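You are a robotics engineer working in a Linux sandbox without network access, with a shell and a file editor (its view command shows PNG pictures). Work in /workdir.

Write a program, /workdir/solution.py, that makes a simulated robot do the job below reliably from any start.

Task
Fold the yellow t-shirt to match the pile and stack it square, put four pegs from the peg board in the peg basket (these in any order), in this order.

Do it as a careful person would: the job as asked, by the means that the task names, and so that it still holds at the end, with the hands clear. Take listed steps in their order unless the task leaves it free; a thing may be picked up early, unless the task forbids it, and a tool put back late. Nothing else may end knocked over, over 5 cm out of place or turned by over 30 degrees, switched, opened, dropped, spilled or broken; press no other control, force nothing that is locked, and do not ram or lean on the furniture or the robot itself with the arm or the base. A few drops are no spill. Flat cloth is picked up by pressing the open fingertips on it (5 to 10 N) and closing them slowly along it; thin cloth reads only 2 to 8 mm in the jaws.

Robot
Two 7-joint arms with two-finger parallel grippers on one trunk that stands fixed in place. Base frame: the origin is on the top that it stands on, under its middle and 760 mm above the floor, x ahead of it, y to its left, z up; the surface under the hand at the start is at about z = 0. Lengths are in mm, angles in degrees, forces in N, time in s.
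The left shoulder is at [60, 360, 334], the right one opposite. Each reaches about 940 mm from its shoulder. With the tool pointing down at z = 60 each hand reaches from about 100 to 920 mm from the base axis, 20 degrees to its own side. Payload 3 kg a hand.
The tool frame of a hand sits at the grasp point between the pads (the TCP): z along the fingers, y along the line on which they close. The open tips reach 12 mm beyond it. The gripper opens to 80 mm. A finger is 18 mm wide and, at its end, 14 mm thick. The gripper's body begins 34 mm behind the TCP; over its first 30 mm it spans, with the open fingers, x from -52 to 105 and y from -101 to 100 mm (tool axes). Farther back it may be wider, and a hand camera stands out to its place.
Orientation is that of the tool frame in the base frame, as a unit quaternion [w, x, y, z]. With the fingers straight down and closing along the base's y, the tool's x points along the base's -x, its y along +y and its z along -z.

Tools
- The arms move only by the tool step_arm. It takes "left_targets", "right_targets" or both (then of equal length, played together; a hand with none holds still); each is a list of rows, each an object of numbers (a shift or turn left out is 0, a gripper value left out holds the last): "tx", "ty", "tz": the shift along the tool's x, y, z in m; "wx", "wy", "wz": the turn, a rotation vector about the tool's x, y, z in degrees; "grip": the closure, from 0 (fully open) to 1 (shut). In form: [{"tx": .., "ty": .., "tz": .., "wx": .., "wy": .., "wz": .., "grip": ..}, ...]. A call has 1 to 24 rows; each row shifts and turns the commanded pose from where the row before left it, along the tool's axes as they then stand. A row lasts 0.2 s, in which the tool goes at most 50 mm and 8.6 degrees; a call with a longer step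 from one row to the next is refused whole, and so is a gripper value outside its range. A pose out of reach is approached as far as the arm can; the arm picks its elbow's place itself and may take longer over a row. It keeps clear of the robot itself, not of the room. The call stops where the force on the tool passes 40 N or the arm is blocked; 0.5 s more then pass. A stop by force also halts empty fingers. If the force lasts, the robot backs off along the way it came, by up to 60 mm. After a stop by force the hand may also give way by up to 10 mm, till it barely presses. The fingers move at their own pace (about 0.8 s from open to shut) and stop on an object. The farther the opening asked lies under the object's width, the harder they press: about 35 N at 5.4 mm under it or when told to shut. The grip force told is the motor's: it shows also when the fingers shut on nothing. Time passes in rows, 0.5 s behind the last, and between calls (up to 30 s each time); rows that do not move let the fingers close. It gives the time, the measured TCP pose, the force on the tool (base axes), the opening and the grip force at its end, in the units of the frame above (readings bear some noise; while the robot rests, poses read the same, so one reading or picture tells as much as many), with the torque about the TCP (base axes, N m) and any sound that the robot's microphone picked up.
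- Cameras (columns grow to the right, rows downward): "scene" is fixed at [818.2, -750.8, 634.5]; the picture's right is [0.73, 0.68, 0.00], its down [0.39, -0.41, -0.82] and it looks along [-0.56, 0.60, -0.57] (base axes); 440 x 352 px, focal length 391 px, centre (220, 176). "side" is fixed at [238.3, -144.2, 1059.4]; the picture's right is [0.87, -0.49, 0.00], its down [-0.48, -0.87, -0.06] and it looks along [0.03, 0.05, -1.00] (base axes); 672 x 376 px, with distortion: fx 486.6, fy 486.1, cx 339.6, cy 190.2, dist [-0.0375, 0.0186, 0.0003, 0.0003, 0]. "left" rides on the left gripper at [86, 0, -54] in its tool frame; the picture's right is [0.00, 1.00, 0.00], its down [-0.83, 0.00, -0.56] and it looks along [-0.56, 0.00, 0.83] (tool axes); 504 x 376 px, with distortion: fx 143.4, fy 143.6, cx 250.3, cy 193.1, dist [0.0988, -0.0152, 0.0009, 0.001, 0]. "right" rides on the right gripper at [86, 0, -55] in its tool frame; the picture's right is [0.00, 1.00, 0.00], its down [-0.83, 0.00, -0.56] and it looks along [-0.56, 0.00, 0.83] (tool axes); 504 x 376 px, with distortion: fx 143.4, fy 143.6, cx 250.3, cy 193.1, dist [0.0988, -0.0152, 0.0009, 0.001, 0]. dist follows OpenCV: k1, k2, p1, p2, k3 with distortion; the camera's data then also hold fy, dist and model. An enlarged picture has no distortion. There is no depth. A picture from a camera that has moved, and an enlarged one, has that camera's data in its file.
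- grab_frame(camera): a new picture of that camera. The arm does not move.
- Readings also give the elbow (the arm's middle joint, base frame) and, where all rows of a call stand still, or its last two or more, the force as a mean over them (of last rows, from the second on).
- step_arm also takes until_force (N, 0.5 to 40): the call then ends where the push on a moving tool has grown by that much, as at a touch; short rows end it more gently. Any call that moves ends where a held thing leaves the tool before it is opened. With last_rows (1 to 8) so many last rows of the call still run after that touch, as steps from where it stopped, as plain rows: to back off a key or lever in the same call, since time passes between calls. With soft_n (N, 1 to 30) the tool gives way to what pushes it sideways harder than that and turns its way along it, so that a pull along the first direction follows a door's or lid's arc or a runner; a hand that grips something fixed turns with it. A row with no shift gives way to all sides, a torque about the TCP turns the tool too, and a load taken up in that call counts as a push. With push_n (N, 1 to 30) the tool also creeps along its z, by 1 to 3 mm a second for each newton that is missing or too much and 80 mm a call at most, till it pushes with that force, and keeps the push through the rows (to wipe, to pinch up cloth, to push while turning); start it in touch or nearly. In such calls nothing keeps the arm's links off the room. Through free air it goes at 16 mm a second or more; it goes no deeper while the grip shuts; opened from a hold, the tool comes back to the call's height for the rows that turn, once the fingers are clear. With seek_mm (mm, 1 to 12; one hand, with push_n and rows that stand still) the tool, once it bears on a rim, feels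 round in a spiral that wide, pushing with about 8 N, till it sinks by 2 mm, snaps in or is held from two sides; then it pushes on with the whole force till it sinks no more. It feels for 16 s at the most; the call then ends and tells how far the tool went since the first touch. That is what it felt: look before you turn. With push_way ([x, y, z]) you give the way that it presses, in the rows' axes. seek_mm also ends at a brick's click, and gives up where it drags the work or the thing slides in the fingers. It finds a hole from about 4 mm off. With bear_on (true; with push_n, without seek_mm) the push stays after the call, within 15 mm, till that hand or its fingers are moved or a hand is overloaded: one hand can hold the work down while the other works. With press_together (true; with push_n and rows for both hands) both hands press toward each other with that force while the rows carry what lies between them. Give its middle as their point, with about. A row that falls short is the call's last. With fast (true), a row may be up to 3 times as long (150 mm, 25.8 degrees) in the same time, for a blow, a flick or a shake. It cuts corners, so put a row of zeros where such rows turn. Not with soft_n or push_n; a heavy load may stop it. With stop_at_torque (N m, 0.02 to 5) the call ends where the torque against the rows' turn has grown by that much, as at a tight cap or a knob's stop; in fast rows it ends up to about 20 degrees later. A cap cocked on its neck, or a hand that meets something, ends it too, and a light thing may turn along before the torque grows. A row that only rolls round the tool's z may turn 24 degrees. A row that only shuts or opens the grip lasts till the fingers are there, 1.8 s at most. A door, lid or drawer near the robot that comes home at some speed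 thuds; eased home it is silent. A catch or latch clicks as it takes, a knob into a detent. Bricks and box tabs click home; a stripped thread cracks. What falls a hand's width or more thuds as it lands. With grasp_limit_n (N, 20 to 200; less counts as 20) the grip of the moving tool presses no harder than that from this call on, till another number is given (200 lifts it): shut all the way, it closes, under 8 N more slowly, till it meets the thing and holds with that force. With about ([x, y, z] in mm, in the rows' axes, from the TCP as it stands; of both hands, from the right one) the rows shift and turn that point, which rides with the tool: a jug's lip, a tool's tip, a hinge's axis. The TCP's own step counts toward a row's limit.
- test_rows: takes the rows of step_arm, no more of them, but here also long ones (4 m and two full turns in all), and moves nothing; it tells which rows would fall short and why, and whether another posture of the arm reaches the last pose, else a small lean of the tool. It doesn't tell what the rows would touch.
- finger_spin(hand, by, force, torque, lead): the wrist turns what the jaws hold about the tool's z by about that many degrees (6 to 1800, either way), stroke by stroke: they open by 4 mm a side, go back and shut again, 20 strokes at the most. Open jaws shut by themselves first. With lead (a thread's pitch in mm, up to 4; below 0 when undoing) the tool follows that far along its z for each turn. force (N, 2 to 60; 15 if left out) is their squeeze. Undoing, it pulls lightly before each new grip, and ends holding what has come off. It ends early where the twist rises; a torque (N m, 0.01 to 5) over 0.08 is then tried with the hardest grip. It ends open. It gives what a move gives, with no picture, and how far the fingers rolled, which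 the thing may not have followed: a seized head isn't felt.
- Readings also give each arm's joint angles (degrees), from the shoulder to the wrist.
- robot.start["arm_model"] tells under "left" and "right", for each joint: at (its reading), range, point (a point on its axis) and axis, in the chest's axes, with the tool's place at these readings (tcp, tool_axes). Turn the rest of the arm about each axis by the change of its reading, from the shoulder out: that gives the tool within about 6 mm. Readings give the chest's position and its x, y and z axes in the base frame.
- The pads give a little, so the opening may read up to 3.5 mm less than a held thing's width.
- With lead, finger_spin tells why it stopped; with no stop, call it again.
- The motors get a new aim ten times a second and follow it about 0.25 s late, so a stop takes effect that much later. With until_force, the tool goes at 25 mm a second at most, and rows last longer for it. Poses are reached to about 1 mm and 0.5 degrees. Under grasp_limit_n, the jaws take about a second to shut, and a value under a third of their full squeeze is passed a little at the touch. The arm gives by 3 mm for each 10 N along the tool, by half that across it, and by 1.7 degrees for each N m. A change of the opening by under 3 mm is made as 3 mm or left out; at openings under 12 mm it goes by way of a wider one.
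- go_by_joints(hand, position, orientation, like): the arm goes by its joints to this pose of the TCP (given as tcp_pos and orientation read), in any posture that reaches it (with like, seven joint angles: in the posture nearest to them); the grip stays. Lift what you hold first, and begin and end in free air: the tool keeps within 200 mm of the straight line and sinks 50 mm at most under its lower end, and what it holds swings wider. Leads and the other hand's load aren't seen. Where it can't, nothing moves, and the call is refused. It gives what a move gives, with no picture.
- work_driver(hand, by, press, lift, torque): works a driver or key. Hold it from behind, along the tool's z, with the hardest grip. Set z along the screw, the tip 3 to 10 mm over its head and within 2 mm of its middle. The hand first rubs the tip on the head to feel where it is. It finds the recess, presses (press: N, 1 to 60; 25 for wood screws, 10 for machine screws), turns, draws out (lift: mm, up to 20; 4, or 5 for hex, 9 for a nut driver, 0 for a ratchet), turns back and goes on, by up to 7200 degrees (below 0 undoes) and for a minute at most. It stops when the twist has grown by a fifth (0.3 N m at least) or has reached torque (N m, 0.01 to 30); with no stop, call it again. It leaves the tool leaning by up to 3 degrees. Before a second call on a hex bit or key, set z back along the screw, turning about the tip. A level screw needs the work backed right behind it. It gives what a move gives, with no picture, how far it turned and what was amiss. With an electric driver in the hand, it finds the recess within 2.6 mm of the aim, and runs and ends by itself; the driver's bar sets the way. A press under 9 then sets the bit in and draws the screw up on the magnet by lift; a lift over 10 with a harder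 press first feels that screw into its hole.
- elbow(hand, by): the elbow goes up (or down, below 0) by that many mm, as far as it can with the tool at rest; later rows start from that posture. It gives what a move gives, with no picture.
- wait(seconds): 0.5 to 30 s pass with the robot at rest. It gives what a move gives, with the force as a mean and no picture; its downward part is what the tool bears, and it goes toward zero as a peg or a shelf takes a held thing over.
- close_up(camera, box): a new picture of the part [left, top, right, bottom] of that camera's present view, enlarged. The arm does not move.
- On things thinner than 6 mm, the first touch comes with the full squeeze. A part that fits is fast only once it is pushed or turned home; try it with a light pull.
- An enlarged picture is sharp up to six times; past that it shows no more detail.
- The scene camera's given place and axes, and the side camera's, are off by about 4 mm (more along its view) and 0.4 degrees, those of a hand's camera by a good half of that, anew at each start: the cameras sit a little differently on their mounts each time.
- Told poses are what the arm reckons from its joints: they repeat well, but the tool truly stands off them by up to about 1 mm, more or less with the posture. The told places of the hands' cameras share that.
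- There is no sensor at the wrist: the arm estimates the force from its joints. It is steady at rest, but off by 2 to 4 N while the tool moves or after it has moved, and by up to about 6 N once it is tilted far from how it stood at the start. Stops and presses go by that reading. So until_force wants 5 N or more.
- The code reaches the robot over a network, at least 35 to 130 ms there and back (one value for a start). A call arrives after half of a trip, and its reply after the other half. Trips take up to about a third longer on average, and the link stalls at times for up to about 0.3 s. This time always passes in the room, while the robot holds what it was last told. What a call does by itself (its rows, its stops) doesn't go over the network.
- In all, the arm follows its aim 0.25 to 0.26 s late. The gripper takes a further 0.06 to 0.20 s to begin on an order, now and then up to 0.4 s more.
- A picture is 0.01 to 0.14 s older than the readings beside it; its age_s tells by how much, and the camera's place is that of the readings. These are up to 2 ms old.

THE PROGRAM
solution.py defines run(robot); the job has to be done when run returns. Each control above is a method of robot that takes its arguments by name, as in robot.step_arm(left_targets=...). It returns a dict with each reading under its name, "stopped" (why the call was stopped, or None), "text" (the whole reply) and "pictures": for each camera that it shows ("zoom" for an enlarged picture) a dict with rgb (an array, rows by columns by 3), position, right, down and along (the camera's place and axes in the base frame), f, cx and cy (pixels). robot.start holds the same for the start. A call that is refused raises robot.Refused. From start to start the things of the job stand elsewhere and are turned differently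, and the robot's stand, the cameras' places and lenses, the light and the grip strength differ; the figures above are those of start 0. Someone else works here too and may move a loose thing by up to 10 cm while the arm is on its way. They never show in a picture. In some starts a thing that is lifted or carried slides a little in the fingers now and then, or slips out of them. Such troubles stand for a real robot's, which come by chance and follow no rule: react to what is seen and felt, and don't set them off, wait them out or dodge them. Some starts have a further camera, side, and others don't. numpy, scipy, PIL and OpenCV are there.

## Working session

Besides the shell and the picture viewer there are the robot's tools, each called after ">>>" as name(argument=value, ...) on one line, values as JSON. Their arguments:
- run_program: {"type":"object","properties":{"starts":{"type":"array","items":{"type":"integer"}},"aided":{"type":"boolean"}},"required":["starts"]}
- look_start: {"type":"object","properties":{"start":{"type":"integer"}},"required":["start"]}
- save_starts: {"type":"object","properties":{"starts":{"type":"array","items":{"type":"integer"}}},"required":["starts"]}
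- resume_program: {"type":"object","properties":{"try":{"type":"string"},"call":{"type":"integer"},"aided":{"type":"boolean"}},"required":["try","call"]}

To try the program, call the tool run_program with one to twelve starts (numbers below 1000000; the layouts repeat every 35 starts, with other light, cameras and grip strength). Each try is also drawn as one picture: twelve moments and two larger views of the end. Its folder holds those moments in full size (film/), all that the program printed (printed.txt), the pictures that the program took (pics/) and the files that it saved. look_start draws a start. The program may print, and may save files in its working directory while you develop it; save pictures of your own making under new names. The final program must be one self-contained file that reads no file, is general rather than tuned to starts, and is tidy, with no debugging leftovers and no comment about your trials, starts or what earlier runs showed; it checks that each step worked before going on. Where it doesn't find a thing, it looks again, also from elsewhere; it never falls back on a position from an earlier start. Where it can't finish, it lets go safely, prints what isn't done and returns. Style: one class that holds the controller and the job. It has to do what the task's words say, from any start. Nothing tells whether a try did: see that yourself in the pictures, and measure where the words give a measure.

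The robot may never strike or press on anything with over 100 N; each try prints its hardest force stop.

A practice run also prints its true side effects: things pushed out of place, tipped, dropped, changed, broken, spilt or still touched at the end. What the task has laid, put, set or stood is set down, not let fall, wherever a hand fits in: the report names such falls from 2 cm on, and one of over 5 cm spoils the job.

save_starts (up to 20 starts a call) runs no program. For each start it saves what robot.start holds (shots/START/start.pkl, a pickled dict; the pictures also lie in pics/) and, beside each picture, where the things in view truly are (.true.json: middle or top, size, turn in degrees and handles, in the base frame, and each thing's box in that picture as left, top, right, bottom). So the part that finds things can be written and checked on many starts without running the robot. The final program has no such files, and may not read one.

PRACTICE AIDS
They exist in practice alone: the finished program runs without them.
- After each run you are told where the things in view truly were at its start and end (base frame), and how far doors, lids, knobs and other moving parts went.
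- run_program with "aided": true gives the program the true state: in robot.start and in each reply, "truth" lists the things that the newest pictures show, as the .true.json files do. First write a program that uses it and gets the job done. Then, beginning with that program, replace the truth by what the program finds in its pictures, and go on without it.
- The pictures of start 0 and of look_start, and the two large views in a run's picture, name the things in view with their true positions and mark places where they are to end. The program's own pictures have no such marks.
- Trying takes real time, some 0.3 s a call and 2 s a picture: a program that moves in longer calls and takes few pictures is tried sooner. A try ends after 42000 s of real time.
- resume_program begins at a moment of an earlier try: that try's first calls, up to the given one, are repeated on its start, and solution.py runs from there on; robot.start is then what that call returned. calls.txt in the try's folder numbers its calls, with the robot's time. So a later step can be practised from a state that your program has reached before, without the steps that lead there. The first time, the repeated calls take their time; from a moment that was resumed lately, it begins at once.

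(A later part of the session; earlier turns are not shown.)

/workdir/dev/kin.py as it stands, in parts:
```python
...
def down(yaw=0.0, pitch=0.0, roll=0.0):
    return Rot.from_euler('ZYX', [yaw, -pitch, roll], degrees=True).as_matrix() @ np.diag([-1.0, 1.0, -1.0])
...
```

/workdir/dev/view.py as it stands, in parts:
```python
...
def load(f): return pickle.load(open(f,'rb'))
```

View /workdir/tmp/a.png

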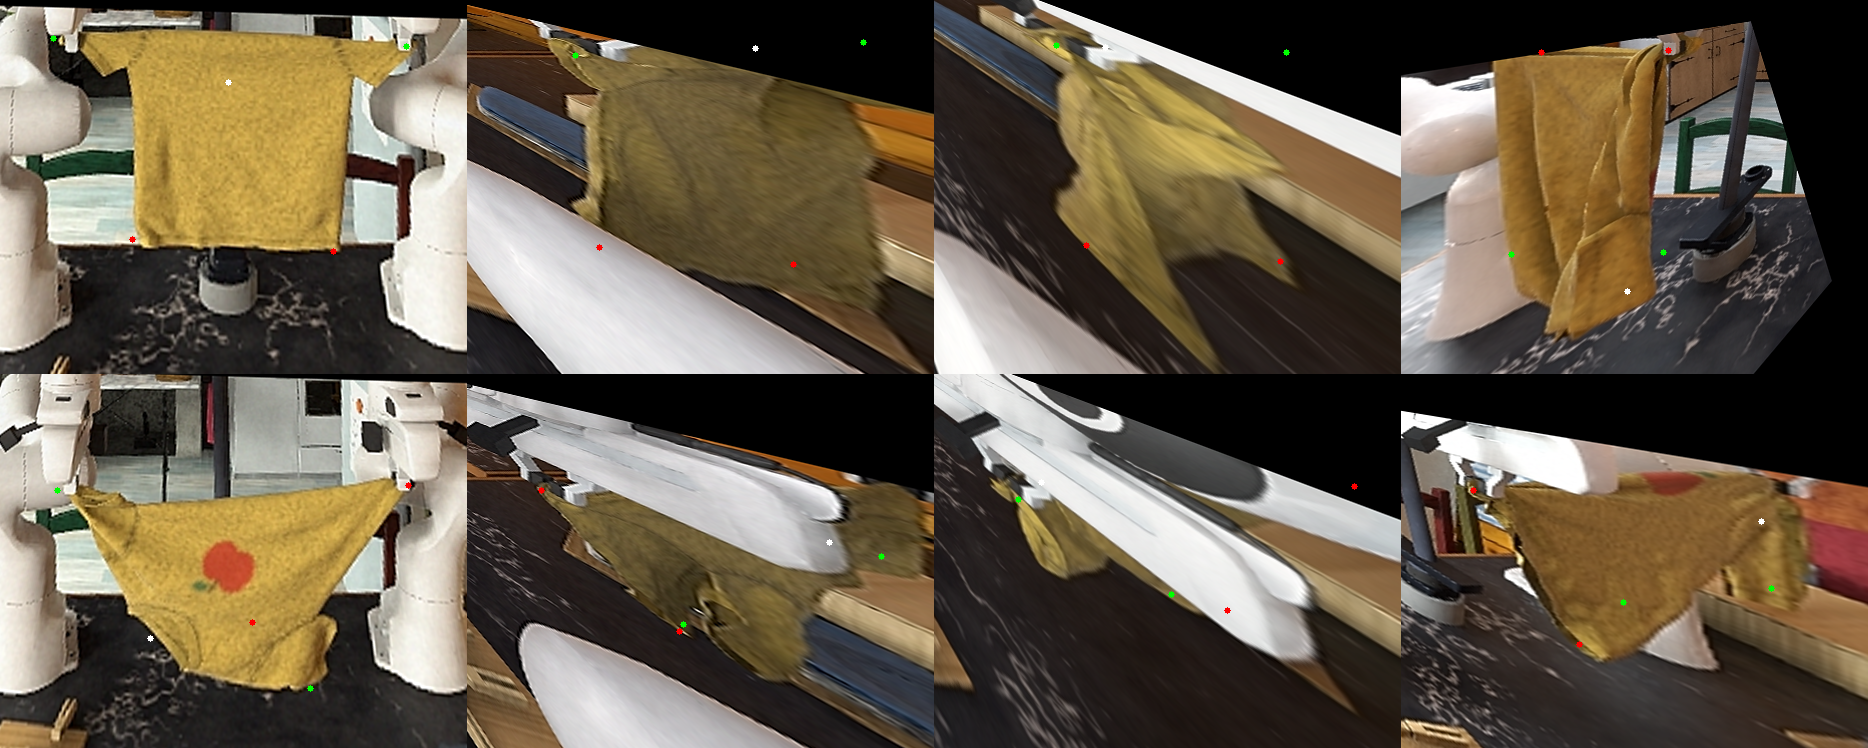

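View /workdir/tmp/b.png

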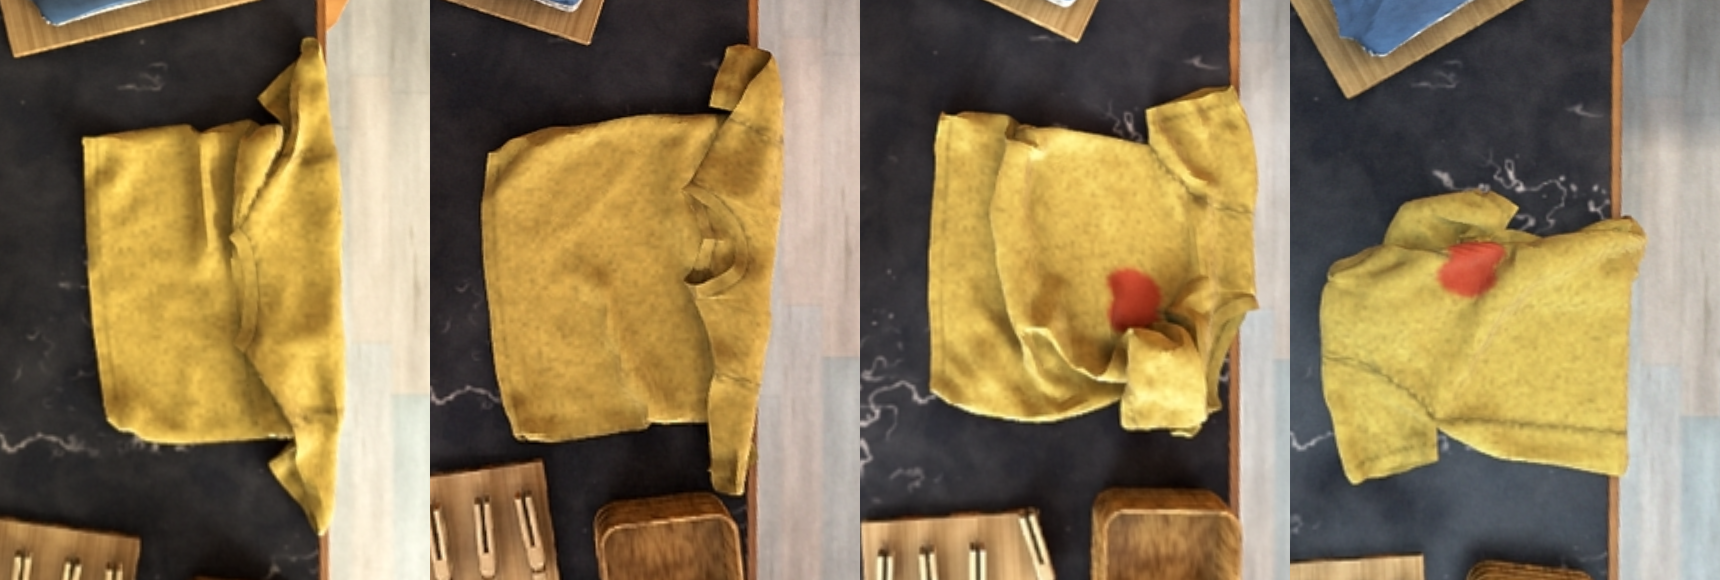

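```bash
cd /workdir; python - <<'E'
import glob,re,numpy as np
for f in sorted(glob.glob('runs/007_start*/joints.txt')):
    L=[eval('('+l.replace(' [',',[',2).replace('] [','],[')+')') if False else l for l in open(f)]
    rows=[np.array([float(x) for x in re.findall(r'-?\d+\.?\d*',l)]) for l in L]
    A=np.array(rows)
    print(f.split('/')[1])
    print('  L j2/j3',' '.join('%d/%d'%(a[2],a[3]) for a in A))
    print('  R j2/j3',' '.join('%d/%d'%(a[9],a[10]) for a in A))
E
cat dev/kin.py; python - <<'E'
import pickle
s=pickle.load(open('/workdir/shots/0/start.pkl','rb'))
print(s['arm_model']['left'])
print(s['text'][:1500])
E
```

```text
007_start0
  L j2/j3 -5/23 15/-1 17/-7 44/17 44/17 44/17 44/17 -44/32 -38/38 -30/144 -31/145 -66/13 -73/4 15/0 15/0 -14/25 -17/26 -17/26 -58/12 -68/5 23/-11 23/-11 -12/9
  R j2/j3 -44/-1 -45/-1 -45/-1 -21/38 -21/38 32/19 32/19 44/29 54/26 54/26 54/26 -57/28 -65/19 19/21 19/21 -46/14 15/55 16/54 -49/27 -59/19 27/14 27/14 -44/5
007_start1
  L j2/j3 -4/16 -46/-17 -46/-17 -35/6 -12/19 39/5 40/5 26/6 31/5 31/5 31/5 54/111 58/113 56/103 56/103 39/58 45/55 43/56 20/81 94/119 80/78 80/78 48/109
  R j2/j3 -44/-4 23/0 25/0 23/33 44/27 44/27 44/27 44/27 50/26 98/0 98/0 -74/-4 -76/-7 -63/-13 -63/-13 -62/-12 -67/-13 -68/-13 -83/-51 -71/-26 19/-51 18/-53 -52/-31
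007_start10
  L j2/j3 -13/64 -46/15 -46/15 -49/34 -42/44 -45/126 -46/127 -34/118 -84/96 -84/96 -84/96 -98/77 -83/88 -70/139 -70/139 -29/57
  R j2/j3 -47/-20 25/-7 26/-6 32/1 49/1 49/1 49/1 -40/10 -19/26 -19/25 -19/25 -33/20 -45/14 13/19 13/19 -45/-2
007_start2
  L j2/j3 -4/17 21/7 23/6 51/14 51/14 51/14 -44/20 -22/43 34/17 34/16 -47/10 -59/4 18/-5 18/-5 1/16 21/0 22/0 -4/5 -25/6 -42/6 -51/7 -55/8 26/-6 26/-6 1/11
  R j2/j3 -45/3 -45/3 -45/3 -37/34 25/20 26/19 24/55 50/39 50/39 50/39 -70/26 -75/16 17/27 17/27 -49/23 37/31 37/30 15/52 -21/51 -47/37 -64/26 -73/16 25/28 25/28 -49/21
007_start21
  L j2/j3 -4/18 17/0 19/0 46/19 46/19 46/19 46/19 -48/25 -36/42 31/31 31/30 -59/19 -67/12 16/9 16/9 -10/34 9/38 10/38 -55/17 -64/9 23/-2 23/-2 -8/17
  R j2/j3 -44/-1 -44/-1 -44/-1 -26/34 -26/34 32/16 33/15 23/17 47/13 47/13 47/13 -54/17 -63/10 17/4 17/4 -44/0 -40/-85 -40/-87 -48/-10 -61/-11 34/-43 34/-43 -58/-38
007_start24
  L j2/j3 -4/18 -46/-15 -46/-15 -40/5 -18/20 37/7 38/7 32/0 50/-1 50/-1 50/-1 -49/7 -61/1 18/-10 18/-10 0/8 -56/-120 -56/-120 -44/-17 -49/-16 38/-42 38/-42 0/-58
  R j2/j3 -45/2 22/7 24/7 27/50 50/37 50/37 50/37 55/142 38/141 -33/146 -34/147 80/145 91/150 78/79 78/79 78/131 59/53 59/52 69/150 72/152 83/80 82/80 83/131
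007_start26
  L j2/j3 -5/19 -46/-15 -46/-15 -28/16 -28/16 25/9 26/9 19/9 43/6 43/6 43/6 -62/8 -72/0 16/-10 16/-10 -10/13 27/4 28/4 -54/9 -63/4 24/-13 24/-13 -10/3
  R j2/j3 -45/0 24/10 26/9 53/28 53/28 53/28 53/28 -49/34 -35/54 -52/124 -52/124 -58/24 -67/15 19/16 18/16 -44/10 27/10 27/10 -55/30 -61/23 28/24 28/24 -46/14
007_start31
  L j2/j3 -4/12 17/1 19/0 45/15 45/15 45/15 45/15 -47/21 -33/37 28/26 29/24 -60/15 -69/6 16/1 16/1 -10/26 22/2 22/2 -56/20 -60/16 25/10 25/11 -10/31
  R j2/j3 -45/7 -45/7 -45/7 -30/43 -30/43 37/26 38/25 26/28 50/22 50/22 50/22 -57/24 -66/15 18/15 18/15 -44/9 30/23 30/23 -55/25 -59/21 28/18 28/18 -45/10
007_start4
  L j2/j3 -4/20 -46/-14 -46/-14 -31/14 -25/18 25/9 26/8 22/12 46/9 46/9 46/9 -59/10 -69/2 16/-5 16/-5 -6/18 16/0 18/-2 -66/5 -71/0 23/-18 23/-18 -7/0
  R j2/j3 -45/-8 18/1 20/1 39/22 48/20 48/20 48/20 -48/27 -34/45 -32/144 -33/144 -62/20 -70/11 17/12 17/12 -44/8 27/6 27/5 -71/17 -73/12 23/16 23/16 -46/12
007_start9
  L j2/j3 -4/19 15/0 18/-3 46/24 46/24 46/24 46/24 -49/33 -42/43 -31/134 -32/135 -70/17 -75/7 16/11 16/11 -16/37 22/5 23/4 -69/20 -74/12 22/16 22/16 -17/40
  R j2/j3 -44/-1 -44/-1 -44/-1 -21/36 -22/36 33/13 34/13 33/12 50/10 50/10 50/10 -55/13 -65/5 18/-2 18/-1 -45/-6 26/9 26/9 -51/14 -61/8 24/-5 24/-5 -45/-11
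import numpy as np, pickle
from scipy.spatial.transform import Rotation as Rot
from scipy.optimize import least_squares
M = pickle.load(open('/workdir/shots/0/start.pkl','rb'))['arm_model']
def down(yaw=0.0, pitch=0.0, roll=0.0):
    return Rot.from_euler('ZYX', [yaw, -pitch, roll], degrees=True).as_matrix() @ np.diag([-1.0, 1.0, -1.0])
def rod(a,t):
    K=np.array([[0,-a[2],a[1]],[a[2],0,-a[0]],[-a[1],a[0],0]]); return np.eye(3)+np.sin(t)*K+(1-np.cos(t))*K@K
def fk(h,q):
    m=M[h]; R=np.eye(3); t=np.zeros(3); pts=[]; ax=[]
    for i in range(7):
        a=np.array(m['axis'][i]); a/=np.linalg.norm(a); p=np.array(m['point'][i]); pts.append(R@p+t+[0,0,334]); ax.append(R@a)
        Q=rod(a,np.radians(q[i]-m['at'][i])); t=t+R@(p-Q@p); R=R@Q
    return R@np.array(m['tcp'])+t+[0,0,334], R@np.array(m['tool_axes']).T, np.array(pts), np.array(ax)
def ik(h,P,R,q0=None,margin=4):
    rg=np.array(M[h]['range']); lo,hi=rg[:,0]+margin,rg[:,1]-margin
    q=np.array(M[h]['at'] if q0 is None else q0,float)
    for it in range(80):
        p,Q,pts,ax=fk(h,q); e=np.r_[(P-p)/300,Rot.from_matrix(R@Q.T).as_rotvec()]
        if np.linalg.norm(e)<2e-3: break
        J=np.vstack([np.cross(ax,p-pts).T/300,ax.T]); free=np.ones(7)
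        for _ in range(3):
            Jf=J*free; d=np.degrees(Jf.T@np.linalg.solve(Jf@Jf.T+1e-3*np.eye(6),e))
            bad=((q<=lo)&(d<0))|((q>=hi)&(d>0))
            if not bad.any(): break
            free[bad]=0
        q=np.clip(q+d*min(1,15/np.abs(d).max()),lo,hi)
    return q,np.linalg.norm(e)*300
if __name__=='__main__':
    for z in (15,100,300,560):
        for pitch in (0,-20):
            print('z',z,'pitch',pitch,end=': ')
            for r in (180,210,240,270,300,330,700,750,800,850):
                u=np.array([.6,.8]); q,e=ik('right',np.r_[np.array([60,-360])+u*r,z],down(53,pitch if r<500 else -pitch))
                print(r,'%d(%d,%d)'%(e,q[3],q[5]),end=' ')
            print()
{'at': [25.84, 29.06, 5.73, 82.07, -2.98, 69.0, 31.94], 'range': [[-164.0, 164.0], [-99.0, 99.0], [-164.0, 164.0], [6.0, 174.0], [-164.0, 164.0], [-33.0, 179.0], [-209.0, 119.0]], 'point': [[60.0, 360.0, 0.0], [60.0, 360.0, 0.0], [198.1, 293.1, 276.3], [259.1, 254.4, 236.4], [590.8, 52.9, 175.8], [590.8, 52.9, 175.8], [665.5, 6.3, 68.8]], 'axis': [[0.0, 0.0, -1.0], [0.4359, 0.9, 0.0], [-0.4372, 0.2117, -0.8741], [0.5123, 0.8575, -0.0485], [-0.7925, 0.4937, 0.3581], [0.5288, 0.8488, 0.0], [-0.0003, 0.0001, 1.0]], 'slides': [False, False, False, False, False, False, False], 'tcp': [665.5, 6.3, -31.2], 'tool_axes': [[-1.0, -0.0003, -0.0003], [-0.0003, 1.0, -0.0001], [0.0003, -0.0001, -1.0]]}
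time_s: 0.0
left_tcp_pos: [665.5, 6.5, 302.9]
left_orientation: [0.0, 0.0, 1.0, 0.0]
left_ft_force: [0.0, 0.0, 0.0]
left_wrist_torque: [0.0, 0.0, 0.0]
left_gripper_width: 80.1
left_grip_force: 0.1
left_joint angles: [25.8, 29.1, 5.7, 82.1, -3.0, 69.0, 31.9]
left_elbow: [259.0, 255.1, 570.1]
right_tcp_pos: [389.2, -472.0, 351.2]
right_orientation: [0.0, -0.001, 1.0, 0.0]
right_ft_force: [0.0, 0.0, 0.0]
right_wrist_torque: [0.0, 0.0, 0.0]
right_gripper_width: 80.1
right_grip_force: 0.1
right_joint angles: [-18.3, -37.2, -0.5, 150.7, -0.3, 66.5, -18.6]
right_elbow: [-59.0, -321.1, 636.0]
chest position: [0.1, -0.2, 334.0]
chest axes: [[1.0, 0.0004, 0.0], [-0.0004, 1.0, 0.0], [0.0, 0.0, 1.0]]
```

```bash
cd /workdir; cat > tmp/k.py <<'E'
import sys; sys.path.insert(0,'dev'); from kin import *
import glob,json
print(M['right']['range'])
for p in [(157,143,15),(157,180,15),(200,143,15),(157,47,15),(110,143,440),(130,240,400),(130,143,380),(250,225,15),(640,143,430),(220,410,330),(220,410,100),(300,470,330)]:
    out=[]
    for pitch in (-15,-10,-5,0,5,10,15):
        az=np.degrees(np.arctan2(p[1]-360,p[0]-60))
        q,e=ik('left',np.array(p,float),down(-90,pitch),[-az,10,0,140,0,30,-90-az],margin=2)
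        out.append('%d:%d(%d,%d,%d)'%(pitch,e,q[1],q[3],q[5]))
    print(p,*out)
print(down(-90,10)[:,2])
def rect(c,yaw,a,b):
    u=np.array([np.cos(np.radians(yaw)),np.sin(np.radians(yaw))]); v=np.array([-u[1],u[0]])
    return np.array([np.array(c[:2])+i*a/2*u+j*b/2*v for i in (-1,1) for j in (-1,1)])
for s in range(35):
    T={}
    for f in glob.glob(f'shots/{s}/pics/*.true.json'):
        d=json.load(open(f)); d=d if isinstance(d,list) else d.get('things',d)
        for t in d:
            if 'centre' in t or 'middle' in t: T[t['name']]=t
    if s==0: print(T)
    o=[]
    for n in T:
        if 'basket' in n or 'blue' in n or 'peg board' in n:
            t=T[n]; c=t.get('centre',t.get('middle')); R=rect(c,t.get('yaw',t.get('turn',0)),*t['size'][:2]); k=np.argmin(abs(R[:,1]))
            o.append('%s %s'%(n[-10:],R[k].round()))
    print(s,*sorted(o))
E
python tmp/k.py
```

```text
[[-164.0, 164.0], [-99.0, 99.0], [-164.0, 164.0], [6.0, 174.0], [-164.0, 164.0], [-33.0, 179.0], [-209.0, 119.0]]
(157, 143, 15) -15:0(12,170,11) -10:0(13,172,4) -5:0(16,171,-4) 0:0(25,172,-20) 5:8(34,172,-31) 10:26(36,172,-31) 15:42(38,172,-31)
(157, 180, 15) -15:0(12,172,14) -10:0(13,171,6) -5:0(27,172,-19) 0:12(35,172,-31) 5:29(36,172,-31) 10:45(38,172,-31) 15:60(42,172,-31)
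(200, 143, 15) -15:0(13,167,13) -10:0(13,170,5) -5:0(15,172,-3) 0:0(19,172,-12) 5:0(29,171,-25) 10:9(36,172,-31) 15:23(39,172,-31)
(157, 47, 15) -15:0(17,156,20) -10:0(16,159,13) -5:0(17,162,5) 0:0(17,164,-2) 5:0(19,166,-11) 10:0(22,168,-19) 15:0(27,169,-28)
(110, 143, 440) -15:0(-51,143,102) -10:0(-55,146,99) -5:0(-59,148,95) 0:0(-63,151,92) 5:0(-67,153,88) 10:0(-71,156,85) 15:0(-75,159,82)
(130, 240, 400) -15:0(-72,157,107) -10:0(-76,159,105) -5:0(-80,160,103) 0:0(-84,162,102) 5:0(-89,164,100) 10:0(-93,165,100) 15:0(-97,166,101)
(130, 143, 380) -15:0(-52,152,93) -10:0(-56,155,90) -5:0(-60,157,87) 0:0(-64,160,84) 5:0(-69,163,81) 10:0(-73,165,78) 15:0(-78,168,75)
(250, 225, 15) -15:0(13,169,10) -10:0(15,170,1) -5:0(20,171,-10) 0:0(27,172,-23) 5:4(37,172,-31) 10:13(41,172,-31) 15:0(15,162,10)
(640, 143, 430) -15:0(14,84,87) -10:0(13,86,84) -5:0(11,88,81) 0:0(10,90,78) 5:0(9,92,76) 10:0(8,94,74) 15:0(7,96,72)
(220, 410, 330) -15:0(-92,171,108) -10:0(-91,171,103) -5:0(-90,171,99) 0:0(-87,172,94) 5:0(-82,171,93) 10:0(-79,170,94) 15:0(-75,170,94)
(220, 410, 100) -15:88(-42,172,60) -10:88(-58,172,71) -5:86(-81,172,89) 0:82(-73,172,78) 5:77(-81,172,91) 10:69(-78,172,93) 15:61(-97,172,115)
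(300, 470, 330) -15:0(-60,167,68) -10:0(-58,166,68) -5:0(-57,165,70) 0:0(-55,164,71) 5:0(-53,162,73) 10:0(-51,161,75) 15:0(-49,160,77)
[ 2.77555756e-17 -1.73648178e-01 -9.84807753e-01]
{'yellow t-shirt': {'name': 'yellow t-shirt', 'centre': [336.0, 53.0, 30.0], 'corners': [[227.0, 54.0, 11.0], [376.0, -61.0, 8.0], [432.0, 35.0, 3.0], [322.0, 142.0, 9.0]], 'top_z': 98.0, 'own_corners': [[265.0, 45.0, 2.0], [320.0, 51.0, 1.0], [372.0, -49.0, 1.0], [276.0, 128.0, 1.0]], 'lies_open': 0.2, 'neck': [423.0, 26.0, 4.0]}, 'peg': {'name': 'peg', 'centre': [228.0, -240.0, 18.0], 'size': [88.0, 16.0, 16.0], 'yaw': 81.0, 'tilt': 0, 'foot_top_z': [10.0, 26.0]}, 'peg basket': {'name': 'peg basket', 'centre': [488.0, -311.0, 25.0], 'size': [150.0, 130.0, 50.0], 'yaw': 89.0, 'tilt': 0, 'foot_top_z': [0.0, 50.0], 'box': [-19, -6, 107, 69]}, 'peg board': {'name': 'peg board', 'centre': [297.0, -245.0, 5.0], 'size': [140.0, 180.0, 10.0], 'yaw': 86.0, 'tilt': 0, 'foot_top_z': [0.0, 10.0]}}
0 peg basket [ 424. -235.] peg board [ 212. -169.]
1 peg basket [ 489. -339.] peg board [ 435. -314.]
2 peg basket [ 489. -296.] peg board [ 300. -286.]
3 peg basket [ 485. -300.] peg board [ 410. -260.]
4 peg basket [ 433. -289.] peg board [ 215. -224.] ue t-shirt [282. 247.]
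5 peg basket [ 470. -276.] peg board [ 418. -306.]
6 peg basket [ 597. -308.] peg board [ 446. -317.] ue t-shirt [352. 194.]
7 peg basket [ 581. -337.] peg board [ 246. -277.]
8 peg basket [ 591. -290.] peg board [ 250. -315.]
9 peg basket [ 546. -198.] peg board [ 367. -168.]
10 peg basket [ 493. -189.] peg board [ 261. -223.]
11 peg basket [ 486. -327.] peg board [ 423. -317.]
12 peg basket [ 477. -324.] peg board [ 409. -291.]
13 peg basket [ 457. -281.] peg board [ 425. -310.]
14 peg basket [ 592. -338.] peg board [ 420. -320.] ue t-shirt [505. 178.]
15 peg basket [ 469. -284.] peg board [ 433. -255.]
16 peg basket [ 474. -340.] peg board [ 419. -288.]
17 peg basket [ 462. -283.] peg board [ 424. -266.]
18 peg basket [ 472. -311.] peg board [ 260. -289.]
19 peg basket [ 467. -292.] peg board [ 247. -276.]
20 peg basket [ 485. -279.] peg board [ 443. -308.] ue t-shirt [525. 207.]
21 peg basket [ 470. -241.] peg board [ 255. -213.]
22 peg basket [ 581. -320.] peg board [ 260. -291.]
23 peg basket [ 604. -335.] peg board [ 268. -310.]
24 peg basket [ 434. -271.] peg board [ 386. -267.]
25 peg basket [ 586. -327.] peg board [ 418. -278.] ue t-shirt [286. 203.]
26 peg basket [ 488. -193.] peg board [ 430. -220.]
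27 peg basket [ 599. -333.] peg board [ 430. -311.] ue t-shirt [489. 173.]
28 peg basket [ 598. -326.] peg board [ 271. -317.]
29 peg basket [ 481. -346.] peg board [ 397. -270.] ue t-shirt [501. 199.]
30 peg basket [ 598. -346.] peg board [ 409. -258.] ue t-shirt [376. 134.]
31 peg basket [ 554. -264.] peg board [ 218. -215.]
32 peg basket [ 593. -185.] peg board [ 430. -170.]
33 peg basket [ 472. -340.] peg board [ 408. -305.]
34 peg basket [ 478. -252.] peg board [ 267. -264.]
```

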